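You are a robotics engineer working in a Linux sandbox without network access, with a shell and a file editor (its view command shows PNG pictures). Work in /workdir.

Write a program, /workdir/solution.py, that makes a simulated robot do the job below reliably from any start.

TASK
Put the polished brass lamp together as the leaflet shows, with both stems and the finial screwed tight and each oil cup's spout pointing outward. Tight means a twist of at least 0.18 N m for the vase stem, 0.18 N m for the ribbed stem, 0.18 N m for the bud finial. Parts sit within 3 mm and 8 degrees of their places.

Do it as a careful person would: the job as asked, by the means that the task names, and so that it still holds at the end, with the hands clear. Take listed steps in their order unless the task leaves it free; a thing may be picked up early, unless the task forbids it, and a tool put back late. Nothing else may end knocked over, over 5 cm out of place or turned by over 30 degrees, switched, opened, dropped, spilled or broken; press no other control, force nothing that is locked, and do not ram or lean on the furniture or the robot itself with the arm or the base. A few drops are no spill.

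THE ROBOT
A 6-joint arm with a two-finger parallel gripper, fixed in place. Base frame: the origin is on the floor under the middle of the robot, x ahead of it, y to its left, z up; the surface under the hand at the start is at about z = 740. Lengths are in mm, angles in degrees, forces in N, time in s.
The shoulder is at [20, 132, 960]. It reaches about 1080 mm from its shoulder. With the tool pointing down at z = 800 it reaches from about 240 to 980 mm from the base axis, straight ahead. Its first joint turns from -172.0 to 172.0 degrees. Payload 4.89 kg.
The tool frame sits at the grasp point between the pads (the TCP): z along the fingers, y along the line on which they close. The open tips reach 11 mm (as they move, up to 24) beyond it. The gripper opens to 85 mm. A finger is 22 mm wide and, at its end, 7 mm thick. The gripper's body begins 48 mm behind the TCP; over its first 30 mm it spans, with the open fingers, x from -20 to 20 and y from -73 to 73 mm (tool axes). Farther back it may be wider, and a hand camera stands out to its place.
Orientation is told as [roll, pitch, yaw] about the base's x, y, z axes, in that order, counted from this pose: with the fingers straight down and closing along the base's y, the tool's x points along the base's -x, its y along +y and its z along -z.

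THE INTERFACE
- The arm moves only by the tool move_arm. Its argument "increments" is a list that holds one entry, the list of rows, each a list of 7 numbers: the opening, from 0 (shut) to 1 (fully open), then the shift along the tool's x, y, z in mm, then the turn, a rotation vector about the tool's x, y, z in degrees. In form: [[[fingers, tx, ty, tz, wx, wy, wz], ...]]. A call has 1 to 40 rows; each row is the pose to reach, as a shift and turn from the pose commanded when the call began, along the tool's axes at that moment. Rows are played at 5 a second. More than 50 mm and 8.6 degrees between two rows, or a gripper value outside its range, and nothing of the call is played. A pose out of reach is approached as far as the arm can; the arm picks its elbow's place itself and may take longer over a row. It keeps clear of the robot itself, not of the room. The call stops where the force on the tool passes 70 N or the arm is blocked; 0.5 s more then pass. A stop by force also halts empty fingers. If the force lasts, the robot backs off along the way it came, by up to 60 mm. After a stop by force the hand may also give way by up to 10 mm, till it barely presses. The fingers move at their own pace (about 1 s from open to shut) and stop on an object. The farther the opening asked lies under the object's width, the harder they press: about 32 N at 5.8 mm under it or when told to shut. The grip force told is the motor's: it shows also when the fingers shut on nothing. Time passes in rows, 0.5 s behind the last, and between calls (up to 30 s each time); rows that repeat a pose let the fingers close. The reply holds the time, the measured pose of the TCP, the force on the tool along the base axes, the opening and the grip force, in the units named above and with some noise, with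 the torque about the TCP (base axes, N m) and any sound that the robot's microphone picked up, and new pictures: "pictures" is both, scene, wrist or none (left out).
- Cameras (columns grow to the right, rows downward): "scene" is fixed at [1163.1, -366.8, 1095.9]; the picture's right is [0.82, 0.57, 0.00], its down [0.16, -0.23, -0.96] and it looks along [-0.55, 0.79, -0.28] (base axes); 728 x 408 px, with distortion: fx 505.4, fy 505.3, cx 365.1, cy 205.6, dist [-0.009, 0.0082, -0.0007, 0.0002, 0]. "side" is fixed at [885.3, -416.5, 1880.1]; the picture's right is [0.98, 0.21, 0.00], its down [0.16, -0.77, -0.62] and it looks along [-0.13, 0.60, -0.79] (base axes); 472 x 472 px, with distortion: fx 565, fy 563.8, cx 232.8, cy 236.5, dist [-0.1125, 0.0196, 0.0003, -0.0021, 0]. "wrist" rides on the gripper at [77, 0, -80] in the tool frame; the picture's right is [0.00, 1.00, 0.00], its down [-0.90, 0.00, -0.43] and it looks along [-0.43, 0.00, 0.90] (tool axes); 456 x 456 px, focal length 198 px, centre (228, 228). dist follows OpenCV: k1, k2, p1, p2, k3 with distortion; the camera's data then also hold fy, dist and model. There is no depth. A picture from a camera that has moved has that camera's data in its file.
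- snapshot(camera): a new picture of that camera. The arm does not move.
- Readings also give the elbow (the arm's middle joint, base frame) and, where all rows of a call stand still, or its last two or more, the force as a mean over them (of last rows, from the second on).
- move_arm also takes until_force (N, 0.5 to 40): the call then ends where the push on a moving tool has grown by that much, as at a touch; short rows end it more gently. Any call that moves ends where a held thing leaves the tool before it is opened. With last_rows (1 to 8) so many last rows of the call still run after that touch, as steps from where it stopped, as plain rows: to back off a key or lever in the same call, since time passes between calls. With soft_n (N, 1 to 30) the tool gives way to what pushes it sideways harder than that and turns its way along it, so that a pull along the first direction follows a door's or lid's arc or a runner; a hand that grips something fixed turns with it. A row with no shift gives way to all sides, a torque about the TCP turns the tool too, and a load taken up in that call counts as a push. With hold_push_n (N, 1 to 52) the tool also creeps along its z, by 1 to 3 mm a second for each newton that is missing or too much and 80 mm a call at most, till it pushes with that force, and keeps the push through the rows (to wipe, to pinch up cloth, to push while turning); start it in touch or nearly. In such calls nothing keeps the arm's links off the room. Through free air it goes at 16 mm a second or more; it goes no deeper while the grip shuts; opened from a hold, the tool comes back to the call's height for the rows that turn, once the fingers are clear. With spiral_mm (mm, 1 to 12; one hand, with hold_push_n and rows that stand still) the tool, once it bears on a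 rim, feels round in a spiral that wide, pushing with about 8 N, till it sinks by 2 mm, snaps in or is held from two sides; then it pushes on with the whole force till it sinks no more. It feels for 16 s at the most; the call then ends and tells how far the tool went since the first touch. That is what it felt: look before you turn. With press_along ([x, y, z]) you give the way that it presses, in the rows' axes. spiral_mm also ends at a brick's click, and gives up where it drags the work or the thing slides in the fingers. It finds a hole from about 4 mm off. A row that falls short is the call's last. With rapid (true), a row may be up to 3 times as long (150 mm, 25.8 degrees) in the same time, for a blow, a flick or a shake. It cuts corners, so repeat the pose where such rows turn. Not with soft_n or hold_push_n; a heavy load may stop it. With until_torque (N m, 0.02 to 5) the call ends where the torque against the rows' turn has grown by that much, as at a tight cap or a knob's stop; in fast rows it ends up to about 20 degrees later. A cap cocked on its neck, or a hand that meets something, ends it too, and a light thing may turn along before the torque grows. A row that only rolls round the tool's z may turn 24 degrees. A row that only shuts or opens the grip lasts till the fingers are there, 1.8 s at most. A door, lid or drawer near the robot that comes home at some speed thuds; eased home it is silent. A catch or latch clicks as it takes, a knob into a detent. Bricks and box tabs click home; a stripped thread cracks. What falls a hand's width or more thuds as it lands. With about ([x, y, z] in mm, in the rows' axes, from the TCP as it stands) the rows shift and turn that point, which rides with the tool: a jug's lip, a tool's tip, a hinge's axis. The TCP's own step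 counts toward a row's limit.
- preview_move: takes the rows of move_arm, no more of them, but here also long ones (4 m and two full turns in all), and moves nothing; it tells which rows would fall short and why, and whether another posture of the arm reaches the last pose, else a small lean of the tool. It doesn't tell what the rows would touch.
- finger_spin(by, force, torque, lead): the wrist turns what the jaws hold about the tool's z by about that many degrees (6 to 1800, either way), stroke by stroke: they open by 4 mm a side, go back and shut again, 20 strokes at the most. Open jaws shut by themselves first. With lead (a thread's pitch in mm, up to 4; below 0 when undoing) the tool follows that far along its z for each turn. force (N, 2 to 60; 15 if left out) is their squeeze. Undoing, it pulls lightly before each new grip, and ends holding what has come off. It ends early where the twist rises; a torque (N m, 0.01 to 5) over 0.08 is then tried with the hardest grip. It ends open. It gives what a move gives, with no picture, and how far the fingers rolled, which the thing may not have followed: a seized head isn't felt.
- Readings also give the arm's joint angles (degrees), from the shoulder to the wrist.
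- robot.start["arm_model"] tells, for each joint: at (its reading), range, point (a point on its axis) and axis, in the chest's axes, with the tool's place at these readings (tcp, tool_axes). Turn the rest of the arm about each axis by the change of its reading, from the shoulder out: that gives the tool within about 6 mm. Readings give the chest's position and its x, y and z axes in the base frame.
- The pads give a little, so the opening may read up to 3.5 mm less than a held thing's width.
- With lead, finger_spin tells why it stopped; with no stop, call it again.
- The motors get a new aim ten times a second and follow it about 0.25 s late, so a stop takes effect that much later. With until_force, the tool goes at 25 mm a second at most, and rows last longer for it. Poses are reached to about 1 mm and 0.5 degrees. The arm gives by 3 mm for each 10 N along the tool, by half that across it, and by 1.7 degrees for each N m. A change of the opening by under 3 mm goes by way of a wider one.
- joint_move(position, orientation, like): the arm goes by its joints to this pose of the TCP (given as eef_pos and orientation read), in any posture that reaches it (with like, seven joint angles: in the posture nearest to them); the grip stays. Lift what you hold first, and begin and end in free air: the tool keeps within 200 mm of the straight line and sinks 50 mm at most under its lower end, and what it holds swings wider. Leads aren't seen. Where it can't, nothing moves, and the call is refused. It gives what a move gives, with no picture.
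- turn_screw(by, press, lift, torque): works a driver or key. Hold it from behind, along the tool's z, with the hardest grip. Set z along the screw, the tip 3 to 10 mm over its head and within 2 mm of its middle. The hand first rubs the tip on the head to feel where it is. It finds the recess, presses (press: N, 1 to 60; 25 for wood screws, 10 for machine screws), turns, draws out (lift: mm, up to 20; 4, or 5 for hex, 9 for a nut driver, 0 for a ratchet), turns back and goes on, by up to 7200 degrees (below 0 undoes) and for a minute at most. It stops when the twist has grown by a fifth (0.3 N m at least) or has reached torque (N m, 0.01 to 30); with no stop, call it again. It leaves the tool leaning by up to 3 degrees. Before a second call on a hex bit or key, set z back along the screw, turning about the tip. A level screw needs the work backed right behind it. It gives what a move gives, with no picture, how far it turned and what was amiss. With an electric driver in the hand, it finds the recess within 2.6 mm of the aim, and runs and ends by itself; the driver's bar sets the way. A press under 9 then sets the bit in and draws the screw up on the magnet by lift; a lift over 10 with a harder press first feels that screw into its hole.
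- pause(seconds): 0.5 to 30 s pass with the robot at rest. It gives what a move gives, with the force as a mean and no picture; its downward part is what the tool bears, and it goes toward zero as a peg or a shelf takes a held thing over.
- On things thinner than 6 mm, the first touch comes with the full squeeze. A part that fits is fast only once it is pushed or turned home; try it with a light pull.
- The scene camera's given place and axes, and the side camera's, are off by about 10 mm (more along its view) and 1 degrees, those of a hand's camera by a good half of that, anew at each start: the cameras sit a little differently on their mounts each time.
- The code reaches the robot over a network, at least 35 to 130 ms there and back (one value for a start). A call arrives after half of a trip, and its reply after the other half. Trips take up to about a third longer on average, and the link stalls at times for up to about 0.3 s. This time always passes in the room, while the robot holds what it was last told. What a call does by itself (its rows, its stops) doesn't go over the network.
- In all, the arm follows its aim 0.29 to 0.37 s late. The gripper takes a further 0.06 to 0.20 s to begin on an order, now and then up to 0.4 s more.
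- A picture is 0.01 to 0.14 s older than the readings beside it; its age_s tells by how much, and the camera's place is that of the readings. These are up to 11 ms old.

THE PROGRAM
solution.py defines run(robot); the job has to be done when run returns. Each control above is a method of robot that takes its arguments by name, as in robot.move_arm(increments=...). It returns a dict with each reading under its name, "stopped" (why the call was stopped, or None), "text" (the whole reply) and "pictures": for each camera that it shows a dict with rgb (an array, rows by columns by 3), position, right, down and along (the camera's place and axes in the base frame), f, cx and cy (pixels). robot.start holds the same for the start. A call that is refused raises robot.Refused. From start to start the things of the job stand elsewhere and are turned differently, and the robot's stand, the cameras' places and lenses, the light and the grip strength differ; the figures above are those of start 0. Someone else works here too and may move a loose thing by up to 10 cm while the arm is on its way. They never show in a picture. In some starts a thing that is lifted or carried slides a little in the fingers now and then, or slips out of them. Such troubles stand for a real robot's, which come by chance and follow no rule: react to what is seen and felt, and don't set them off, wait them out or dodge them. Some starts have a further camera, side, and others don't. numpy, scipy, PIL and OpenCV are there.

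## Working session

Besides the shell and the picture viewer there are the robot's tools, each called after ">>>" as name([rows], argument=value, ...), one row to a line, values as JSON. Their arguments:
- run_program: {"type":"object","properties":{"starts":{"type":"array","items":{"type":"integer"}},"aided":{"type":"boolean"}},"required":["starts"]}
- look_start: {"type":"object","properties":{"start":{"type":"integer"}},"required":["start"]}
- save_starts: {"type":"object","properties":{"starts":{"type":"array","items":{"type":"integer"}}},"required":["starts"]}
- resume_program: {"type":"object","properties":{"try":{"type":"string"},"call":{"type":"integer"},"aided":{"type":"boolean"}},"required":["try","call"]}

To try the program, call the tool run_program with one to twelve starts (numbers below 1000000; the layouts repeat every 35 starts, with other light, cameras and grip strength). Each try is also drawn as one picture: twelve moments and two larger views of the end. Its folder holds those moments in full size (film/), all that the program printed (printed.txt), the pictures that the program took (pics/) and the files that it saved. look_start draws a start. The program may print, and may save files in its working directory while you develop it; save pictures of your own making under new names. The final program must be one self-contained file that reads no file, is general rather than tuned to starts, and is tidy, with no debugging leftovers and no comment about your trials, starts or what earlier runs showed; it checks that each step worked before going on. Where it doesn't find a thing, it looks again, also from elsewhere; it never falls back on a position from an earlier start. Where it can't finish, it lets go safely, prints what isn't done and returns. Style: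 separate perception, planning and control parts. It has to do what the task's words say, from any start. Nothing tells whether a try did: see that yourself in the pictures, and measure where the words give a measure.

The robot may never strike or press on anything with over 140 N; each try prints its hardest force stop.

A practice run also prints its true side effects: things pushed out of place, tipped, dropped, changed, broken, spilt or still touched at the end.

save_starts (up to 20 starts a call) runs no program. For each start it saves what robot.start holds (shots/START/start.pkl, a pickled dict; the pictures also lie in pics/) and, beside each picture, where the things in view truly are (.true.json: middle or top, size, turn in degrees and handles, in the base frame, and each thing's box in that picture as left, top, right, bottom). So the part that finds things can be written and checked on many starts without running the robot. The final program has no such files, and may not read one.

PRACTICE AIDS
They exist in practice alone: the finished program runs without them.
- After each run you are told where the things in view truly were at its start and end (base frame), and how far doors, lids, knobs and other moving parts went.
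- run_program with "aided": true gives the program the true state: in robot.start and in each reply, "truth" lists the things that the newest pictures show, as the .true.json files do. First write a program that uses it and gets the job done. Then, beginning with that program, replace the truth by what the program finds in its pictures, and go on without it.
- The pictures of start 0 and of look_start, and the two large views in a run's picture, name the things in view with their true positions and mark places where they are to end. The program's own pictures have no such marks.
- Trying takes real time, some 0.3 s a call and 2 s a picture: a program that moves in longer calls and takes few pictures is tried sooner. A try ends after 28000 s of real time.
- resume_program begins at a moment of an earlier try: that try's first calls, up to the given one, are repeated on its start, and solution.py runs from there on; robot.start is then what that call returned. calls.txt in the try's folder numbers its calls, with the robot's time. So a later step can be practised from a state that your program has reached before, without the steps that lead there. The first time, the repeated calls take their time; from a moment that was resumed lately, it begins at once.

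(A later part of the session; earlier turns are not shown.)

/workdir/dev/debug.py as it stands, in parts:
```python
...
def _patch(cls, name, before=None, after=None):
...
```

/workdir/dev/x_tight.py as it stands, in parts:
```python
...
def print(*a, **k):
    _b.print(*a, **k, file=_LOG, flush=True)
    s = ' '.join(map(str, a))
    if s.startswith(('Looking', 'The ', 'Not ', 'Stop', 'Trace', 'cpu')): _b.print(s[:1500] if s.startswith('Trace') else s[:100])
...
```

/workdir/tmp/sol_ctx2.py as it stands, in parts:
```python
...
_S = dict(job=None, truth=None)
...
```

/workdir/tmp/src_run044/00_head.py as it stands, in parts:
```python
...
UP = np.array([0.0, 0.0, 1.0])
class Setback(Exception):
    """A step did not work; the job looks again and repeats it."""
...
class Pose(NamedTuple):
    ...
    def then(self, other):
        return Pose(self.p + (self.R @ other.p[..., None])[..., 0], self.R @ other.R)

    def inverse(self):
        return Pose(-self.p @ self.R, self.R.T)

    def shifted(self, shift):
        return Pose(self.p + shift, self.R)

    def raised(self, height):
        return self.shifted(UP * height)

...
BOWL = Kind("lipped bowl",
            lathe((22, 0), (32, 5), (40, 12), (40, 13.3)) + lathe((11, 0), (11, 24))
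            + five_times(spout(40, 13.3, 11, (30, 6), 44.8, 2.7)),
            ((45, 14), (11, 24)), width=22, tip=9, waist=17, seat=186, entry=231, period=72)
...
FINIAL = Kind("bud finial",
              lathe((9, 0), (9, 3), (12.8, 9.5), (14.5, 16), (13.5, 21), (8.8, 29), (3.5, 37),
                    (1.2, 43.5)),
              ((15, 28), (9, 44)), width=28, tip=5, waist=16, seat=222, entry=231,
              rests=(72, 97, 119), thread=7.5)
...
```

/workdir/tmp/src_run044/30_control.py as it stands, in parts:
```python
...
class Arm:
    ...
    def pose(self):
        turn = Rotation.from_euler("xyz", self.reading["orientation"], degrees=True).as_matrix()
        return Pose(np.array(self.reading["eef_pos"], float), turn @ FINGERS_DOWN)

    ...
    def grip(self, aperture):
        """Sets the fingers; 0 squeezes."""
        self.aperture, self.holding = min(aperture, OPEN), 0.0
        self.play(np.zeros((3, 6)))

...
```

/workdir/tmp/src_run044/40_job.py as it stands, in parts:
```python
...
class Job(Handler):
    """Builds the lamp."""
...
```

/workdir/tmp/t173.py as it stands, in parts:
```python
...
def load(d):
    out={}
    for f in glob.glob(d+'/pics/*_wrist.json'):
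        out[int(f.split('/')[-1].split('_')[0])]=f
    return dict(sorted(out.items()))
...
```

```bash
cd /workdir && cat > dev/x_pull.py <<'EOF'

_SL = [(1.3, 0), (2.0, 1.5), (3.0, -1.5), (0.0, 3.0), (1.0, -3.5), (0.0, 0.0)]
def _true(name):
    t = [t for t in _S['truth'] or [] if t['name'] == name]
    return t and (t[0]['centre'], t[0]['tilt'])
_ac = _after_call
def _after_call(r, arm, control, **k):
    _ac(r, arm, control, **k)
    job = _S['job']; rd = arm.reading
    if _S.get('in') and control == 'move_arm':
        who = [f.name for f in _tb.extract_stack() if f.name in ('insert', 'withdraw', 'set_down', 'grip', 'feel', 'press_down', 'trim', 'recover', 'is_held_back')]
        print(f"   IN [{rd['t']}] {'/'.join(who)} {rd['eef_pos']} F {rd['contact_force']} w {rd['width']} fin {_true('bud finial')} bead {_true('small bead')} {(rd['stopped'] or '')[:60]}")
_ins = Job.insert
def _insert(job):
    if job.load.kind is not FINIAL: return _ins(job)
    _S['in'] = True
    place = _ins(job)
    if _S.pop('force', False): raise Setback('TEST forced')
    _S['in'] = False
    return place
Job.insert = _insert
_patch(Job, 'survey', before=lambda job: _S.update({'in': False}))
_pick = Job.pick
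def _slid_pick(job, part, grasp):
    if part.kind is not FINIAL or not _SL or _tb.extract_stack()[-2].name != 'add_to_lamp':
        return _pick(job, part, grasp)
    if _S.get('plain_first') and not _S.get('plain_done'):
        _S['plain_done'] = True
        return _pick(job, part, grasp)
    s, dx = _SL.pop(0); _S['force'] = True; job.setbacks = 0
    print(f'Looking TEST slide {s} {dx}')
    g = grasp._replace(pose=grasp.pose.raised(s).shifted(grasp.pose.R[:, 0] * dx), approach=grasp.approach - UP * s)
    sq = Job.squeeze
    Job.squeeze = lambda job, part, grasp: job.arm.grip(0.0)
    try: _pick(job, part, g)
    finally: Job.squeeze = sq
    job.load.pose = grasp.pose.inverse().then(part.pose); job.grasp = grasp
Job.pick = _slid_pick
_patch(Job, 'survey', after=lambda r, job: _S.setdefault('plain_first', any(p.kind is BOWL and np.linalg.norm(p.pose.p[:2] - [727, 272]) < 10 for p in job.loose)))
EOF
sed -n '7,$p' dev/x_tight.py > tmp/x_tight_body.py; sed -i 's/^_rd = /_rd = /' tmp/x_tight_body.py; head -3 tmp/x_tight_body.py; sed -n 1,6p dev/x_tight.py | tail -1
```

```text
def _yaws(job):
    T = {t['name']: t['yaw'] for t in job.arm.robot.snapshot(camera='scene')['truth']}
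    T.update({t['name']: t['yaw'] for t in job.arm.robot.snapshot(camera='wrist')['truth']})
    if s.startswith(('Looking', 'The ', 'Not ', 'Stop', 'Trace', 'cpu')): _b.print(s[:1500] if s.startswith('Trace') else s[:100])
```

```bash
cd /workdir && cmp solution.py tmp/solution_044.py && echo same && cat build.sh && cat dev/x_pull.py && cat dev/x_tight.py && cat dev/x_quiet.py && wc -l solution.py
```

```text
same
#!/bin/bash
# build.sh [dev [extra file]]
cd /workdir
python - "$@" <<'PY'
import sys,glob
s='\n\n\n'.join(open(f).read().strip('\n') for f in sorted(glob.glob('src/*.py')))+'\n'
if len(sys.argv)>1:
    s+=open('dev/debug.py').read()
    for f in sys.argv[2:]: s+=open(f).read()
open('solution.py','w').write(s)
compile(s,'solution.py','exec')
PY

_SL = [(1.3, 0), (2.0, 1.5), (3.0, -1.5), (0.0, 3.0), (1.0, -3.5), (0.0, 0.0)]
def _true(name):
    t = [t for t in _S['truth'] or [] if t['name'] == name]
    return t and (t[0]['centre'], t[0]['tilt'])
_ac = _after_call
def _after_call(r, arm, control, **k):
    _ac(r, arm, control, **k)
    job = _S['job']; rd = arm.reading
    if _S.get('in') and control == 'move_arm':
        who = [f.name for f in _tb.extract_stack() if f.name in ('insert', 'withdraw', 'set_down', 'grip', 'feel', 'press_down', 'trim', 'recover', 'is_held_back')]
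        print(f"   IN [{rd['t']}] {'/'.join(who)} {rd['eef_pos']} F {rd['contact_force']} w {rd['width']} fin {_true('bud finial')} bead {_true('small bead')} {(rd['stopped'] or '')[:60]}")
_ins = Job.insert
def _insert(job):
    if job.load.kind is not FINIAL: return _ins(job)
    _S['in'] = True
    place = _ins(job)
    if _S.pop('force', False): raise Setback('TEST forced')
    _S['in'] = False
    return place
Job.insert = _insert
_patch(Job, 'survey', before=lambda job: _S.update({'in': False}))
_pick = Job.pick
def _slid_pick(job, part, grasp):
    if part.kind is not FINIAL or not _SL or _tb.extract_stack()[-2].name != 'add_to_lamp':
        return _pick(job, part, grasp)
    if _S.get('plain_first') and not _S.get('plain_done'):
        _S['plain_done'] = True
        return _pick(job, part, grasp)
    s, dx = _SL.pop(0); _S['force'] = True; job.setbacks = 0
    print(f'Looking TEST slide {s} {dx}')
    g = grasp._replace(pose=grasp.pose.raised(s).shifted(grasp.pose.R[:, 0] * dx), approach=grasp.approach - UP * s)
    sq = Job.squeeze
    Job.squeeze = lambda job, part, grasp: job.arm.grip(0.0)
    try: _pick(job, part, g)
    finally: Job.squeeze = sq
    job.load.pose = grasp.pose.inverse().then(part.pose); job.grasp = grasp
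Job.pick = _slid_pick
_patch(Job, 'survey', after=lambda r, job: _S.setdefault('plain_first', any(p.kind is BOWL and np.linalg.norm(p.pose.p[:2] - [727, 272]) < 10 for p in job.loose)))
import builtins as _b
_LOG = open('log.txt', 'w')
def print(*a, **k):
    _b.print(*a, **k, file=_LOG, flush=True)
    s = ' '.join(map(str, a))
    if s.startswith(('Looking', 'The ', 'Not ', 'Stop', 'Trace', 'cpu')): _b.print(s[:1500] if s.startswith('Trace') else s[:100])
def _yaws(job):
    T = {t['name']: t['yaw'] for t in job.arm.robot.snapshot(camera='scene')['truth']}
    T.update({t['name']: t['yaw'] for t in job.arm.robot.snapshot(camera='wrist')['truth']})
    return np.array([T.get(k, np.nan) for k in ('bud finial', 'ribbed stem', 'vase stem', 'lamp foot', 'lipped bowl', 'five-armed ring')])
_rd = Job.run_down
def _probe(job, part):
    if part.kind is not FINIAL: return _rd(job, part)
    arm = job.arm; y0 = _yaws(job)
    def note(tag):
        d = -wrap(_yaws(job) - y0)
        print(f"TT {tag} over {wrap(d[0]-d[1]):.0f} rib-vase {d[1]-d[2]:.0f} vase-foot {d[2]-d[3]:.0f} foot {d[3]:.0f} bowl-ring {-(d[4]-d[5]):.0f} z {arm.pose.p[2]:.1f} F {arm.reading['gripper_force']}")
    note('start')
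    while job.turned < 2080:
        if job.screw(part, max(min(1800, 2110 - job.turned), 6)): break
    note(f'turned {job.turned}')
    for thr in (0.10, 0.18, 0.26):
        arm.grip(42.0); arm.move(tool_pose(arm.pose.p, -UP, np.array(-100.0))); arm.grip(0.0)
        for call in range(3):
            arm.play([[0, 0, 0, 0, 0, 1.5 * k] for k in range(1, 41)], until_torque=thr)
            if arm.stopped or (call and thr > .1): break
        note(f'slow {thr} stop {bool(arm.stopped)} T {arm.reading["wrist_torque"][2]} roll {roll_of(arm.pose)+100:.0f}')
    arm.grip(42.0)
    twist = _rd(job, part); note(f'run_down {twist}')
    for k in range(8):
        if twist >= 0.5: break
        t = job.screw(part, 300); twist = max(twist, t); note(f'extra {t}')
    return twist
Job.run_down = _probe
import builtins as _b
_LOG = open('log.txt', 'w')
def print(*a, **k):
    _b.print(*a, **k, file=_LOG, flush=True)
    s = ' '.join(map(str, a))
    if s.startswith(('Looking', 'The ', 'Not ', 'Stop', 'Trace', 'cpu')): _b.print(s[:1500] if s.startswith('Trace') else s[:100])
2061 solution.py
```

```bash
cd /workdir && cat src/40_job*
```

```text
# ======================================================================================
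# The job
# ======================================================================================

FULL_TWIST = 0.5    # aimed at, as the wrist reads it while it turns
LEAST_TWIST = 0.27  # the least such reading that leaves a part tight
MOST_SLIDE = 13.0   # how far a part can slide in the fingers and still be held
SHUT = 1.5          # fingers that close farther than this hold nothing
AIMED = 3.5         # by how much a cup or the bowl may be turned from its place when put on
STILL_AIMED = 6.5   # the same at the end
MOST_SWIVEL = 45.0  # the hand has no room to turn a cup farther on its peg
MOST_SETBACKS = 14  # in a row, without a part added to the lamp
MOST_STEPS = 250
TROUBLES = (Setback, ValueError, IndexError, cv2.error)


def without(kinds, parts):
    """The kinds that are left when one is struck out for each of the parts."""
    kinds = list(kinds)
    for part in parts:
        kinds.remove(part.kind)
    return kinds


def move_together(parts, pose):
    """Notes that the first of the parts has this pose now, and that the others have gone along."""
    change = pose.then(parts[0].pose.inverse())
    for part in parts:
        part.pose = change.then(part.pose)


class Lookout:
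    """Keeps track of where the parts are, and moves the hand among them."""

    def __init__(self, robot):
        self.arm = Arm(robot)
        self.mount = np.zeros(6)
        self.lens = self.look()
        self.table = TableMap()
        self.loose = []     # parts on the table
        self.lamp = []      # parts in their places, from the foot up
        self.load = None    # the part in the hand, with its pose in the tool frame
        self.misses = []    # the poses of the hand in grasps that have failed
        self.station = None     # where the last route ended
        self.surveyed = False
        self.setbacks = 0

    @property
    def remaining(self):
        return without(ORDER, self.lamp)

    @property
    def missing(self):
        return without(self.remaining, self.loose)

    @property
    def ring(self):
        return next((part for part in self.lamp if part.kind is RING), None)

    def others(self, part=None):
        return [other for other in self.loose + self.lamp if other is not part]

    def room(self, part=None):
        unknown = 0.0 if self.surveyed else RIBBED.height
        return Room(self.others(part), self.table.leaflet, unknown, self.misses)

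    def travel(self, goal):
        """Takes a free way to goal. A hand that has none feels its way back to where it came in."""
        opening = max(self.arm.width, self.arm.aperture)
        route = Route(self.room(), self.arm.pose, goal, opening, self.load)
        way, station, self.station = route.waypoints(), self.station, None
        if way is None:
            if station is not None and route.cramped:
                self.arm.feel(station, 4.0, 4.0)
            raise Setback("no free way for the hand")
        self.arm.move(*way, step=30.0 if self.load else 45.0)
        self.station = goal

    def withdraw(self):
        """Takes the hand, and its load with it, out of a tight place."""
        pose = plan_withdrawal(self.room(), self.arm.pose, self.arm.width, self.load)
        if pose is not None:
            self.arm.move(pose, step=14.0)

    def look(self):
        return View(self.arm.picture(), self.arm.pose, self.arm.width, self.mount)

    def look_from(self, pose):
        self.travel(pose)
        if self.arm.aperture < OPEN:
            self.arm.grip(OPEN)
        return self.look()

    def look_at(self, target, radius, distance, **wishes):
        return self.look_from(
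            plan_view(self.room(), self.arm.pose, self.lens, target, radius, distance, **wishes))

    def sweep(self):
        """Pictures from high up, as far as the table goes; each setback changes their places."""
        span, roll = (700, 640, 760)[self.setbacks % 3], (90, -90, 45, -45)[self.setbacks % 4]
        views, first = [], bearing(self.arm.pose.p - SHOULDER)
        for angles in (first + np.arange(0, 141, 20), first - np.arange(20, 141, 20)):
            for angle in angles[np.abs(angles) < 150]:
                ahead = self.table.cells[self.table.top()] - SHOULDER
                ahead = ahead[np.abs(wrap(bearing(ahead) - angle)) < 11]
                if views and np.sum(np.hypot(*ahead[:, :2].T) < 1100) < 200:
                    break
                views.append(self.look_from(overhead(angle, span, roll)))
                self.table.add(views[-1])
        return views

    def calibrate(self, overview):
        """Fits the hand camera's mount to pictures of the foot or the drip plate."""
        discs = [part for view in overview for blob in find_blobs(view, self.table, [])
                 for part in [match_blob(FOOT, blob)]
                 if blob.whole and part is not None and agreement(part, [view]) > 0.7]
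        if not discs:
            raise Setback("neither the foot nor the drip plate was seen")
        place = min(discs, key=lambda part: abs(flat_distance(part.pose.p, SHOULDER) - 600)).pose.p
        inward = bearing(SHOULDER - place)
        looks = (120, 225, 20), (60, 320, 0), (0, 225, 20), (0, 215, 0), (-120, 225, 20)
        views = [self.look_at(place, FOOT.radius, far, slant=slant, roll=roll, side=inward - roll)
                 for roll, far, slant in looks]
        self.mount = fit_mount(place, views).mount
        for view in [self.lens, *overview, *views]:
            view.set_mount(self.mount)
        return views

    def follow_lamp(self, view, tolerance):
        """Finds the lamp in the view, in case it has been moved. Returns whether it was seen."""
        lamp = joined(self.lamp)
        fit = fit_outline(lamp, [view], self.loose)
        if fit.support < 0.7:
            guesses = [centred_on(lamp, blob) for blob in find_blobs(view, self.table, self.loose)
                       if flat_distance(blob.place, lamp.pose.p) < 250]
            fits = [fit_outline(guess, [view], self.loose, reaches=(20, 12, 6, 3, 2, 2))
                    for guess in guesses]
            fit = max([fit, *fits], key=lambda fit: fit.support)
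        if fit.support > 0.5 and max(flat_distance(fit.pose.p, lamp.pose.p),
                                     0.75 * abs(wrap(fit.pose.yaw - lamp.pose.yaw))) > tolerance:
            move_together(self.lamp, fit.pose)
        return fit.support > 0.5

    def measure_lamp(self, tolerance=3.5):
        lamp = joined(self.lamp)
        wishes = dict(slant=15, side=100 * self.setbacks) if self.setbacks > 1 else {}
        view = self.look_at(lamp.pose.p + UP * 40, lamp.kind.radius + 6,
                            180 + 0.8 * lamp.kind.height, **wishes)
        if not self.follow_lamp(view, tolerance):
            raise Setback("the lamp was not seen in its place")

    def measure_ring(self):
        """Finds the ring, with the cups on it; it turns along a little when a part is screwed."""
        parts = [part for part in self.lamp if part.kind in (RING, CUP)]
        others = [other for other in self.others() if other not in parts]
        crown = joined(parts)
        view = self.look_at(crown.pose.p, crown.kind.radius + 10, 215 + 15 * self.setbacks)
        fits = [fit_outline(crown.turned(turn), [view], others, reaches=(14, 8, 5, 3, 2, 2))
                for turn in (0, -18, 18, 36)]
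        fit = max(fits, key=lambda fit: fit.support * fit.count)
        if fit.support < 0.5:
            raise Setback("the ring was not seen in its place")
        move_together(parts, fit.pose)

    def turn_error(self, part):
        """How far a cup or the bowl is turned from its place; None if it is not seen there."""
        kind, ring = part.kind, self.ring.pose
        outward = bearing(part.pose.p - (ring.p if kind is CUP else SHOULDER))
        looks = {CUP: ((0, None), (25, outward), (25, outward + 90), (25, outward - 90)),
                 BOWL: ((40, outward + 90), (40, outward - 90), (30, outward + 180))}
        for slant, side in looks[kind]:
            view = self.look_at(part.middle(), kind.radius + 6, 150, slant=slant, side=side)
            view.allow_for(self.table.leaflet)
            fit = fit_any_turn(part, [view], self.others(part), reaches=(12, 8, 5, 3, 2, 2))
            if fit.support > 0.7 and fit.count > 30 and flat_distance(fit.pose.p, part.pose.p) < 6:
                wanted = bearing(fit.pose.p - ring.p) if kind is CUP else ring.yaw + BOWL_TURN
                return wrap(fit.pose.yaw - wanted, kind.period)
        return None

    def search(self, views, wanted, attempt):
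        """Looks closely at all brass in the views that no known part explains."""
        slant, turn = ((25, None), (5, None), (35, 90), (35, 270))[attempt]
        known, guesses = self.others(), []
        hints = [blob.place for view in views for blob in find_blobs(view, self.table, known)
                 if view.scale(blob.place) < 2.8]
        while hints:
            place = min(hints, key=lambda hint: flat_distance(hint, self.arm.pose.p))
            side = turn and turn + bearing(place - SHOULDER)
            views.append(self.look_at(place, 45, 225, slant=slant, side=side))
            guesses += guess_parts(views[-1], self.table, wanted, known,
                                   fallen=bool(self.setbacks or attempt), split=attempt > 0)
            sure = [part for part in guesses if agreement(part, views, known) > 0.72]
            hints = [hint for hint in hints if flat_distance(hint, place) > 30 and all(
                flat_distance(hint, part.middle()) > part.kind.radius + 18 for part in sure)]
        return choose_parts(guesses, views, wanted, known)

    def survey(self):
        """Finds the lamp and every part that is not yet in it."""
        views = self.sweep()
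        if self.table.leaflet is None:
            self.table.finish()
        if not self.mount.any():
            views += self.calibrate(views)
        if self.lamp:
            middle = self.lamp[0].middle()
            self.follow_lamp(min(views, key=lambda view: flat_distance(view.camera.p, middle)), 8.0)
        afresh = self.setbacks % 5 == 4
        self.loose = [part for part in self.loose
                      if not afresh and agreement(part, views, self.others(part)) > 0.65]
        for attempt in range(4):
            if self.missing and self.lamp and attempt == 2:
                views += [self.look_at(self.lamp[0].pose.p, 130, 330, slant=35, side=side)
                          for side in (0, 120, 240)]
            if self.missing:
                self.loose += self.search(views, self.missing, attempt)
        self.surveyed = True
        if self.lamp:
            self.measure_lamp(tolerance=1.5)
        if self.ring:
            self.measure_ring()

    def locate(self, part):
        """Measures a loose part's pose from close by, and makes sure of the room around it."""
        kind, others = part.kind, self.others(part)
        distance = 105 + 1.1 * kind.radius + 0.3 * kind.height
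        for attempt in range(3):
            radius = max(kind.radius, 0.6 * kind.height * part.tipped) + 6
            views = [self.look_at(part.middle(), radius, distance)]
            guesses = [part, *guess_parts(views[0], self.table, [kind], others, split=attempt > 0)]
            found = choose_parts(guesses, views, [kind], others)
            if found and (found[0].tipped or views[0].slant(found[0].middle()) > 18 or attempt):
                middle = found[0].middle()
                side = bearing(views[0].camera.p - middle) + 90
                views.append(self.look_at(middle, kind.radius + 12, distance, slant=35, side=side))
                guesses += guess_parts(views[1], self.table, [kind], others, split=attempt > 0)
                found = choose_parts(guesses, views, [kind], others)
            if not found:
                continue
            fit = fit_any_turn(found[0], views, others, reaches=(10, 5, 3, 2, 2))
            before, part.pose = part.middle(), fit.pose
            strays = [blob for blob in find_blobs(views[0], self.table, self.others(), 10)
                      if flat_distance(blob.place, part.pose.p) < 150]
            if strays and self.setbacks < 3:
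                raise Setback(f"something has been moved near the {kind.name}")
            if flat_distance(before, part.middle()) < 25 and fit.support > 0.6:
                return
        if part in self.loose:
            self.loose.remove(part)
        raise Setback(f"the {kind.name} is not where it was")


class Handler(Lookout):
    """Takes parts up from the table and sets them down."""

    def __init__(self, robot):
        super().__init__(robot)
        self.grasp = None

    def reach_round(self, part, grasp, check=True):
        """Brings the open fingers to both sides of the part."""
        arm, name = self.arm, part.kind.name
        arm.grip(grasp.width + JAW_ROOM)
        self.travel(grasp.pose.shifted(grasp.approach))
        if check:
            fit = fit_outline(part, [self.look()], self.others(part), reaches=(6, 3, 2))
            if fit.support < 0.4 or part.distance_to(Part(part.kind, fit.pose)) > 3.5:
                raise Setback(f"the {name} is not under the hand")
        if arm.feel(grasp.pose, 4.0, 4.0) and np.linalg.norm(arm.pose.p - grasp.pose.p) > 3:
            self.misses.append(grasp.pose)
            raise Setback(f"the hand met something on its way to the {name}")
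        arm.trim(grasp.pose, 0.6)

    def squeeze(self, part, grasp):
        self.arm.grip(0.0)
        leeway = 8.0 if part.tipped or grasp.width != part.kind.width else 0.0
        if not -3.5 - leeway < self.arm.width - grasp.width < 2.5 + leeway:
            self.misses.append(grasp.pose)
            raise Setback(f"the fingers did not close properly on the {part.kind.name}")

    def lift(self, part, grasp):
        held = self.arm.pose.inverse().then(part.pose)
        held.p[1] = grasp.pose.inverse().then(part.pose).p[1]   # the closing fingers centre it
        self.load, self.grasp, self.arm.holding = Part(part.kind, held), grasp, self.arm.width
        self.arm.move(self.arm.pose.raised(12), step=6.0)

    def pick(self, part, grasp):
        self.reach_round(part, grasp)
        self.squeeze(part, grasp)
        self.loose.remove(part)
        self.lift(part, grasp)

    def release(self):
        self.load = None
        self.arm.let_go()

    def set_down(self):
        """Puts the load on a free spot of the table that is well within reach."""
        kind = self.load.kind
        pose = plan_parking(self.table, self.load, self.grasp, self.arm.pose, self.loose, self.lamp)
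        self.travel(pose.raised(HOVER + 6))
        self.arm.feel(pose.raised(-2 if tip_height(pose, self.grasp.width) > 3 else 0),
                      2.0 + 0.03 * kind.radius, 1.5)
        part = Part(kind, self.arm.pose.then(self.load.pose))
        axes = part.pose.R if part.tipped else rotation(UP * part.pose.yaw)
        self.loose.append(Part.resting(kind, part.middle(), axes))
        self.release()
        self.withdraw()

    def bring_in(self, part):
        """Moves a part toward where it stands upright and can be taken from straight above."""
        self.locate(part)
        if plan_any_grasp(self.room(part), part) is None:
            part = self.in_the_way(part)
            self.locate(part)
        grasp = plan_any_grasp(self.room(part), part)
        if grasp is None:
            raise Setback(f"the {part.kind.name} cannot be reached")
        self.pick(part, grasp)
        self.set_down()

    def in_the_way(self, part):
        """The nearest of the neighbours that keep the hand from this part."""
        near = [other for other in self.loose if other is not part and part.distance_to(other) < 220
                and plan_any_grasp(self.room(other), other)]
        near.sort(key=lambda other: part.distance_to(other) - other.kind.radius)
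        for count, other in enumerate(near, 1):
            rest = [thing for thing in self.others(part) if thing not in near[:count]]
            if plan_any_grasp(Room(rest, self.table.leaflet), part):
                return other
        raise Setback(f"the {part.kind.name} cannot be reached")

    def most_awkward(self):
        """Of the parts that could not be fetched where they lie, the one with the most room.

        A part that is beyond the arm's reach does not hold up the steps before its own.
        """
        def room_to_grasp(part):
            grasp = plan_any_grasp(self.room(part), part)
            return grasp.gap if grasp else -1.0

        site = lamp_site(self.lamp[0])
        awkward = [part for part in self.loose
                   if not is_handy(part, [other for other in self.loose if other is not part], site,
                                   self.table.leaflet, self.arm.pose)
                   and plan_any_grasp(Room([], None), part)]
        return max(awkward, key=room_to_grasp, default=None)

    def slide_foot(self):
        """Slides the foot a little way by its rod, so that all of the lamp will be in reach."""
        foot = self.lamp[0]
        self.locate(foot)
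        shift = lamp_site(foot) - foot.pose.p
        if not shift.any():
            return
        grasp = plain_grasp(foot, bearing(shift) + 90)
        self.reach_round(foot, grasp)
        self.squeeze(foot, grasp)
        self.arm.move(Pose(self.arm.pose.p + shift, grasp.pose.R), step=3.0)
        foot.pose = foot.pose.shifted(shift)
        self.arm.grip(30.0)
        self.withdraw()
        self.locate(foot)


class Job(Handler):
    """Builds the lamp."""

    def __init__(self, robot):
        super().__init__(robot)
        self.pending = []   # the steps that are still owed to the part last put on
        self.turned = 0.0   # how far that part has been screwed

    def insert(self):
        """Lowers the load onto its rod or peg until it bears, and returns its place.

        A part that has slid in the fingers bears early. It counts as put on only if it has sunk
        too deep to be standing on top of the rod; else it is set down and taken anew.
        """
        arm, kind = self.arm, self.load.kind
        place, pose = plan_seating(self.room(), self.load, arm.pose, lamp_places(kind, self.lamp))
        above = kind.entry - kind.seat
        depth, seated = above - kind.thread, pose.p[2] + kind.thread
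        allowed = np.clip(depth - 2.0, 0.9, MOST_SLIDE)
        self.travel(pose.raised(above + HOVER))
        if not arm.feel(pose.raised(above + 3), 3.0, 3.0):
            arm.trim(pose.raised(above + 3), 0.5)
        arm.press_down(depth + 3)
        entered = arm.pose.p[2] < seated + depth - 2.0
        if not entered and arm.pose.p[2] < seated + depth + allowed:
            arm.press_down(depth, spiral_mm=4.0)
            entered = "it sank" in arm.stopped
        if entered and arm.pose.p[2] > seated + 2.0:
            arm.press_down(arm.pose.p[2] - seated)
        slide = arm.pose.p[2] - seated
        if entered and -2.5 < slide < allowed:
            return place
        hanging = arm.pose.then(self.load.pose).raised(-max(slide - depth, 0.0))
        self.load.pose = arm.pose.inverse().then(hanging)
        raise Setback(f"the {kind.name} did not come to its seat")

    def screw(self, part, angle):
        """Turns the part on its thread. Returns the twist at which it stopped, 0 if it did not.

        Where the pads slip, the hand goes down the thread alone; it is then raised again.
        """
        rolled, twist = self.arm.spin(angle, FULL_TWIST)
        if self.arm.width < part.kind.width - 3.5:
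            self.note_gone(part)
            raise Setback(f"the {part.kind.name} has come off its rod")
        self.turned += rolled
        sunk = plain_grasp(part, 0.0).pose.p[2] - self.arm.pose.p[2]
        if sunk > 1.5:
            self.arm.move(self.arm.pose.raised(sunk))
        return twist

    def run_down(self, part):
        """Screws the part between the fingers to the end of its thread. Returns the twist there.

        A part that binds early is undone, and one that spins on is pressed onto its thread.
        """
        arm, kind = self.arm, part.kind
        full = 360.0 * kind.thread / PITCH
        for _ in range(8):
            twist = self.screw(part, 1800)
            if twist and self.turned > 0.75 * full:
                return twist
            if twist:
                arm.spin(-self.turned - 90, FULL_TWIST)
                self.turned = 0.0
            if twist or self.turned > full + 900:
                arm.grip(0.0)
                arm.press_down(kind.thread)
        raise Setback(f"the {kind.name} did not come to the end of its thread")

    def tighten(self, part):
        """Screws the part down. Where the pads slip before the full twist, it gets more strokes."""
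        arm, kind = self.arm, part.kind
        standing = Part(kind, part.pose.raised(max(kind.thread - PITCH * self.turned / 360.0, 0)))
        grasp = plain_grasp(standing, arm.pose.yaw)
        if np.linalg.norm(arm.pose.p - grasp.pose.p) > 6:
            grasp = plan_upright_grasp(self.room(part), standing, arm.pose) or grasp
            self.reach_round(standing, grasp, check=False)
        twist = self.run_down(part)
        for _ in range(2):
            if twist < 0.8 * FULL_TWIST:
                twist = max(twist, self.screw(part, 200))
        move_together(self.lamp, Pose.upright(arm.pose.p, self.lamp[0].pose.yaw))
        arm.grip(kind.width + JAW_ROOM)
        self.withdraw()
        if twist < LEAST_TWIST:
            raise Setback(f"the {kind.name} did not come tight")
        print(f"The {kind.name} is screwed down to {twist:.2f} N m.")

    def aim(self, part, tolerance=AIMED):
        """Turns a cup until its spout points outward, or the bowl until its lips match the arms."""
        for _ in range(4):
            error = self.turn_error(part)
            if error is None:
                self.note_gone(part)
                raise Setback(f"the {part.kind.name} was not seen in its place")
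            if abs(error) < tolerance:
                return
            inward = abs(error) > MOST_SWIVEL
            turn = 0.0 if inward else -error
            standing = part.turned(-turn)
            grasp = (plan_swivel_grasp(self.room(part), standing, turn)
                     or plain_grasp(standing, part.pose.yaw))
            self.reach_round(standing, grasp, check=False)
            self.squeeze(standing, grasp)
            if inward:
                self.note_gone(part)
                self.lift(part.turned(180), grasp)
                raise Setback(f"the {part.kind.name} faces the wrong way and is taken off again")
            self.arm.swivel(part.pose.p, turn)
            self.arm.let_go()
            self.withdraw()
        raise Setback(f"the {part.kind.name} could not be turned the right way")

    def note_seated(self, part):
        """Counts the part to the lamp, and lists the work and the checks that it still needs."""
        self.lamp.append(part)
        self.turned = 0.0
        steps = [partial(self.tighten, part)] if part.kind.thread else []
        steps.append(partial(self.aim, part) if part.kind in (CUP, BOWL) else self.measure_lamp)
        if part.kind in (RING, RIBBED, FINIAL):
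            steps.append(self.measure_ring)
        if part.kind is FINIAL:
            steps += [partial(self.aim, cup, STILL_AIMED) for cup in self.lamp if cup.kind is CUP]
        self.pending[:0] = steps

    def note_gone(self, part):
        """Strikes the part that is being worked on from the lamp, with the steps owed to it."""
        self.lamp.remove(part)
        self.pending = [] if part.kind.thread else self.pending[1:]

    def add_to_lamp(self, kind):
        """Fetches a part of this kind and puts it on; of the cups, one that faces the robot."""
        part = min((part for part in self.loose if part.kind is kind),
                   key=lambda part: abs(wrap(part.pose.yaw - bearing(SHOULDER - part.pose.p))))
        self.locate(part)
        if kind is FOOT:
            self.loose.remove(part)
            self.lamp.append(part)
            return
        places = lamp_places(kind, self.lamp)
        grasp = plan_upright_grasp(self.room(part), part, self.arm.pose, places)
        if grasp is None:
            self.bring_in(part)
            return
        self.pick(part, grasp)
        self.note_seated(Part(kind, self.insert()))
        self.load = None
        if not kind.thread:
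            self.arm.let_go()
            self.withdraw()

    def feel_for(self, kind):
        """Tries by touch whether a part that slipped has fallen onto its rod or peg."""
        for place in lamp_places(kind, self.lamp)[:5 if kind is CUP else 1]:
            part = Part(kind, place.raised(kind.thread))
            grasp = plan_upright_grasp(self.room(), part, self.arm.pose)
            if grasp is None:
                continue
            self.reach_round(part, grasp, check=False)
            self.arm.grip(0.0)
            found = abs(self.arm.width - kind.width) < 3.5
            self.arm.grip(kind.width + JAW_ROOM)
            self.withdraw()
            if found:
                self.note_seated(Part(kind, place))
                return
        raise Setback(f"the {kind.name} was not found")

    def next_step(self):
        if not self.surveyed:
            self.survey()
        elif self.lamp and self.missing and self.missing == self.remaining[:1]:
            self.feel_for(self.missing[0])
        elif self.missing:
            raise Setback("not found: " + ", ".join(kind.name for kind in self.missing))
        elif self.pending:
            self.pending[0]()
            self.pending.pop(0)
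            if not self.pending:
                self.setbacks = 0
        elif self.lamp and (part := self.most_awkward()):
            self.bring_in(part)
        elif len(self.lamp) == 1 and (lamp_site(self.lamp[0]) != self.lamp[0].pose.p).any():
            self.slide_foot()
        else:
            self.add_to_lamp(self.remaining[0])

    def recover(self):
        """Frees the hand after a setback; the table is then looked over again."""
        arm = self.arm
        if arm.aperture == 0.0:
            arm.grip(0.0)
            if arm.width < SHUT:
                self.load = None
            elif self.load is None:
                arm.let_go()
            else:
                arm.holding = arm.width
                self.withdraw()
                self.set_down()
        self.withdraw()         # from among the parts that are known,
        self.surveyed = False
        self.withdraw()         # and on to above any that are not

    def assemble(self):
        step = self.next_step
        for _ in range(MOST_STEPS):
            if not (self.remaining or self.pending) or self.setbacks >= MOST_SETBACKS:
                break
            try:
                step()
                step = self.next_step
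            except TROUBLES as trouble:
                print(f"Looking again: {trouble}")
                self.setbacks += 1
                step = self.recover

    def leave(self):
        """Lets go of what is still held, where it cannot fall, and takes the hand clear."""
        arm = self.arm
        arm.holding = 0.0
        if self.load and arm.width >= SHUT:
            arm.feel(arm.pose.raised(2 - tip_height(arm.pose, arm.width)), 4.0, 4.0)
        self.release()
        self.withdraw()
        if self.lamp:
            side = bearing(self.lamp[0].pose.p - SHOULDER)
            self.travel(overhead(side - np.copysign(35, side), 560, 0))


def run(robot):
    job = Job(robot)
    job.assemble()
    try:
        job.leave()
    except TROUBLES as trouble:
        print(f"The hand could not be taken clear: {trouble}")
    if job.remaining:
        print("Not put on: " + ", ".join(kind.name for kind in job.remaining))
    if job.pending:
        print(f"Not tightened or not checked: {job.lamp[-1].kind.name}")
    if not (job.remaining or job.pending):
        print("The lamp is together.")
```

```bash
cd /workdir && cat src/30_control*; cat dev/debug.py; ./build.sh dev dev/x_quiet.py dev/x_pull.py && echo built
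```

```text
# ======================================================================================
# Control
# ======================================================================================

FINGERS_DOWN = np.diag([-1.0, 1.0, -1.0])


class Arm:
    """The robot's controls, in poses of the base frame."""

    def __init__(self, robot):
        self.robot = robot
        self.reading = robot.start
        self.aperture = min(self.width, OPEN)
        self.holding = 0.0      # the width of what is being carried

    @property
    def pose(self):
        turn = Rotation.from_euler("xyz", self.reading["orientation"], degrees=True).as_matrix()
        return Pose(np.array(self.reading["eef_pos"], float), turn @ FINGERS_DOWN)

    @property
    def width(self):
        return self.reading["width"]

    @property
    def stopped(self):
        return self.reading["stopped"] or ""

    def call(self, control, **arguments):
        try:
            self.reading = getattr(self.robot, control)(**arguments)
        except self.robot.Refused as refusal:
            raise Setback(f"the robot refused a call: {refusal}") from refusal
        slipped = abs(self.width - self.holding) > 3.0 or "left the tool" in self.stopped
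        if self.holding and slipped:
            self.holding = 0.0
            raise Setback("the part has slipped in the fingers, or out of them")

    def play(self, rows, **options):
        rows = [[self.aperture / OPEN, *map(float, row)] for row in rows]
        self.call("move_arm", increments=[rows], **options)

    def follow(self, poses, **options):
        """Plays the poses, one to a row. Returns False if the robot stopped on the way."""
        for first in range(0, len(poses), 40):
            back = self.pose.inverse()
            steps = [back.then(pose) for pose in poses[first:first + 40]]
            self.play([np.r_[step.p, Rotation.from_matrix(step.R).as_rotvec(degrees=True)]
                       for step in steps], **options)
            if self.stopped:
                return False
        return True

    def move(self, *waypoints, step=40.0):
        """Goes through the waypoints, and halts at each so that no corner is cut."""
        poses, start = [], self.pose
        for goal in waypoints:
            leg = between(start, goal, step, 7.0)
            poses += [leg.at(k) for k in range(len(leg.p))] + [goal] * 2
            start = goal
        arrived = self.follow(poses)
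        if arrived and 8 < np.linalg.norm(self.pose.p - start.p) < 40:
            arrived = self.follow([start] * 3)
        if not arrived or np.linalg.norm(self.pose.p - start.p) > 8:
            raise Setback(self.stopped or "the arm fell short of its aim")

    def feel(self, goal, force, step):
        """Goes straight to goal. Returns True if it touched something first."""
        leg = between(self.pose, goal, step, 2.0)
        return not self.follow([leg.at(k) for k in range(len(leg.p))], until_force=force)

    def trim(self, goal, tolerance, tries=6):
        """Repeats a small correction until the hand is close to goal."""
        for _ in range(tries):
            error = self.pose.p - goal.p
            if max(np.hypot(*error[:2]), abs(error[2])) < tolerance:
                return
            self.move(goal)

    def grip(self, aperture):
        """Sets the fingers; 0 squeezes."""
        self.aperture, self.holding = min(aperture, OPEN), 0.0
        self.play(np.zeros((3, 6)))

    def let_go(self):
        self.grip(self.width + JAW_ROOM)

    def press_down(self, depth, **options):
        """Creeps along the fingers, by about that depth, until the load bears."""
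        self.play(np.zeros((int(depth / 3) + 7, 6)), hold_push_n=6.0, **options)

    def spin(self, angle, torque):
        """Turns what is between the fingers along its thread.

        Returns the angle rolled, and the twist at which it stopped (0 if it did not stop).
        """
        self.holding = 0.0
        self.call("finger_spin", by=angle, force=20, torque=torque, lead=PITCH * np.sign(angle))
        self.aperture = self.width
        rolled = abs(self.reading.get("fingers rolled", 0.0))
        if "torque asked for" in self.stopped:
            return rolled, torque
        figure = re.search(r"([\d.]+) N m", self.stopped)
        return rolled, float(figure[1]) if figure else 0.0

    def swivel(self, pivot, angle):
        """Turns the hand slowly about the vertical through pivot."""
        shares = np.r_[np.linspace(0, 1, int(abs(angle) / 3) + 3)[1:], 1, 1]
        if not self.follow([self.pose.swivelled(pivot, angle * share) for share in shares]):
            raise Setback(self.stopped)

    def picture(self):
        return self.robot.snapshot(camera="wrist")["pictures"]["wrist"]


# ---------------- dev only ----------------
import pickle as _pk, time as _time, traceback as _tb
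np.set_printoptions(precision=2, suppress=True, linewidth=200)
_KINDS = {k.name: k for k in ORDER}
_VIEWS = []
_S = dict(job=None, truth=None)
def _truth_part(t):
    k = _KINDS[t['name']]; c = np.array(t['centre'], float)
    yaw = t['yaw'] + {'oil cup': -90, 'five-armed ring': -90, 'lipped bowl': 54}.get(k.name, 0)
    if k is CUP: c = c - 4.5 * heading(np.array(float(yaw)))
    if k is RING: c = c - 6.3 * heading(np.array(float(yaw)))
    c[2] = t['foot_top_z'][0]
    return c, yaw, t['tilt']
def _match(part):
    T = [t for t in (_S['truth'] or []) if t['name'] == part.kind.name]
    return min(T, key=lambda t: np.linalg.norm(np.array(t['centre']) - part.middle())) if T else None
def _err(part):
    t = _match(part)
    if not t: return ''
    if t['tilt'] > 15 or part.tipped:
        c = part.pose.apply(np.array([[4.5 * (part.kind is CUP), 0, part.kind.height / 2]]))[0]
        return f"err {c - t['centre']} tilt {part.pose.tilt:.0f} true {t['tilt']}"
    c, yaw, tilt = _truth_part(t)
    return f"err {part.pose.p - c}" + (f" yaw {wrap(part.pose.yaw - yaw, part.kind.period):.1f}" if part.kind.period else '') + (f" tilt {tilt}" if tilt else '')
def _big(part):
    t = _match(part)
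    if not t: return False
    if t['tilt'] > 15 or part.tipped: return abs(part.pose.tilt - t['tilt']) > 5
    c, yaw, tilt = _truth_part(t)
    return np.linalg.norm(c - part.pose.p) > 2.5 or abs(tilt - part.pose.tilt) > 2.5
def _held(job): return Part(job.load.kind, job.arm.pose.then(job.load.pose))
def _now(): return _S['job'].arm.reading['t']
_SKIP = ('t:', 'eef', 'orient', 'contact', 'wrist_t', 'width', 'gripper_f', 'joint', 'elbow', 'chest', 'truth')
def _extra(r): return ' | '.join(l.split(';')[0] for l in r['text'].split('\n') if not l.startswith(_SKIP + ('mean', 'joints allow')))[:300]
def _patch(cls, name, before=None, after=None):
    f = getattr(cls, name) if cls else globals()[name]
    def g(*a, **k):
        if before: before(*a, **k)
        r = f(*a, **k)
        if after: after(r, *a, **k)
        return r
    if cls: setattr(cls, name, g)
    else: globals()[name] = g
def _after_call(r, arm, control, **k):
    rd = arm.reading; job = _S['job']
    if rd.get('truth'): _S['truth'] = rd['truth']
    ex = _extra(rd)
    if control != 'move_arm' or (rd['stopped'] and 'as much as was asked' not in rd['stopped']) or 'heard' in ex or 'reach' in ex or 'spiral_mm' in k:
        print(f"      [{rd['t']}] {control} {rd['eef_pos']} w {rd['width']} F {rd['contact_force']} {ex}")
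    if job and job.load and _S.get('trace') and (arm.width < 5 or _big(_held(job))):
        print(f"      [{rd['t']}] held w {rd['width']} z {_held(job).pose.p[2]-TABLE:.1f} {_err(_held(job))}")
_call = Arm.call
def _logged_call(arm, control, **k):
    try: _call(arm, control, **k)
    finally: _after_call(None, arm, control, **k)
Arm.call = _logged_call
_move = Arm.move
def _logged_move(arm, *w, **k):
    try: _move(arm, *w, **k)
    except Setback as s:
        if 'short' in str(s): print('SHORT', arm.pose.p, [x.p for x in w], arm.reading['text'][:900])
        raise
Arm.move = _logged_move
def _picture(self):
    r = self.robot.snapshot(camera='wrist')
    if r.get('truth'): _S['truth'] = r['truth']
    if hasattr(_S['job'], 'load'): _VIEWS.append(dict(t=_now(), picture=r['pictures']['wrist'], hand=tuple(self.pose), width=self.width, truth=r.get('truth'),
                       stage=[f.name for f in _tb.extract_stack()[-9:-1] if f.name != 'g'], mount=_S['job'].mount,
                       parts=[(p.kind.name, tuple(p.pose)) for p in _S['job'].others()],
                       load=_S['job'].load and (_S['job'].load.kind.name, tuple(_S['job'].load.pose))))
    return r['pictures']['wrist']
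Arm.picture = _picture
_patch(Job, '__init__', before=lambda job, robot: _S.update(job=job))
def _show_survey(r, job):
    print(f"[{_now()}] survey done, {len(_VIEWS)} pictures, leaflet {job.table.leaflet.pose.p} {job.table.leaflet.pose.yaw:.0f}")
    for p in job.loose:
        if id(p) not in _S.setdefault('seen', {}): _S['seen'][id(p)] = p; print('    ', p.kind.name, p.pose.p, _err(p))
_patch(Job, 'survey', after=_show_survey)
_patch(None, 'fit_mount', after=lambda r, *a: print('mount', r.mount, r.support, r.pose.p))
_patch(None, 'fit_outline', after=lambda r, *a, **k: _S.update(fit=r))
def _fit(): f = _S['fit']; return f"support {f.support:.2f}/{f.count}"
_patch(Job, 'locate', after=lambda r, job, part: print(f"[{_now()}] located {part.kind.name} {part.pose.p} {_fit()} {_err(part)}"))
def _lean(R): return np.degrees(np.arcsin(R[2, 0]))
_patch(Job, 'squeeze', after=lambda r, job, part, grasp: print(f"[{_now()}]   grip w {job.arm.width}/{grasp.width:.0f} F {job.arm.reading['gripper_force']} tilt {_lean(grasp.pose.R):.0f}>{_lean(grasp.setting):.0f} gap {grasp.gap:.1f} roll {roll_of(grasp.pose):.0f} hover {_fit()} {_S['fit'].pose.p-part.pose.p}"))
_patch(Job, 'insert', after=lambda r, job: print(f"[{_now()}]   inserted {_held(job).pose.p - r.p} {_err(_held(job))}"))
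_patch(Job, 'set_down', after=lambda r, job: print(f"[{_now()}]   set down {job.loose[-1].pose.p} {_err(job.loose[-1])}"))
_patch(Job, 'measure_ring', after=lambda r, job: print(f"[{_now()}]   ring {job.ring.pose.p-job.lamp[0].pose.p} {_fit()} {_err(job.ring)}"))
_patch(Job, 'follow_lamp', after=lambda r, job, v, tol: print(f"[{_now()}]   lamp {r} {_fit()} fit {_S['fit'].pose.p-job.lamp[0].pose.p} {wrap(_S['fit'].pose.yaw-job.lamp[0].pose.yaw):.1f} {_err(job.lamp[0])}"))
_patch(Job, 'turn_error', after=lambda r, job, p: print(f"[{_now()}]   {p.kind.name} turned {r and round(r,1)} nominal {_err(p)}"))
_run = run
def run(robot):
    t0 = _time.process_time()
    try:
        _dev_setup()
        _run(robot)
    except _Stop:
        pass
    except Exception:
        print(_tb.format_exc())
    print('cpu', round(_time.process_time() - t0), 'sim', _now(), 'setbacks', _S['job'].setbacks)
    _pk.dump(_VIEWS, open('views.pkl', 'wb'))
class _Stop(Exception): pass
def _stop(*a, **k): raise _Stop()
def _dev_setup(): pass
built
```

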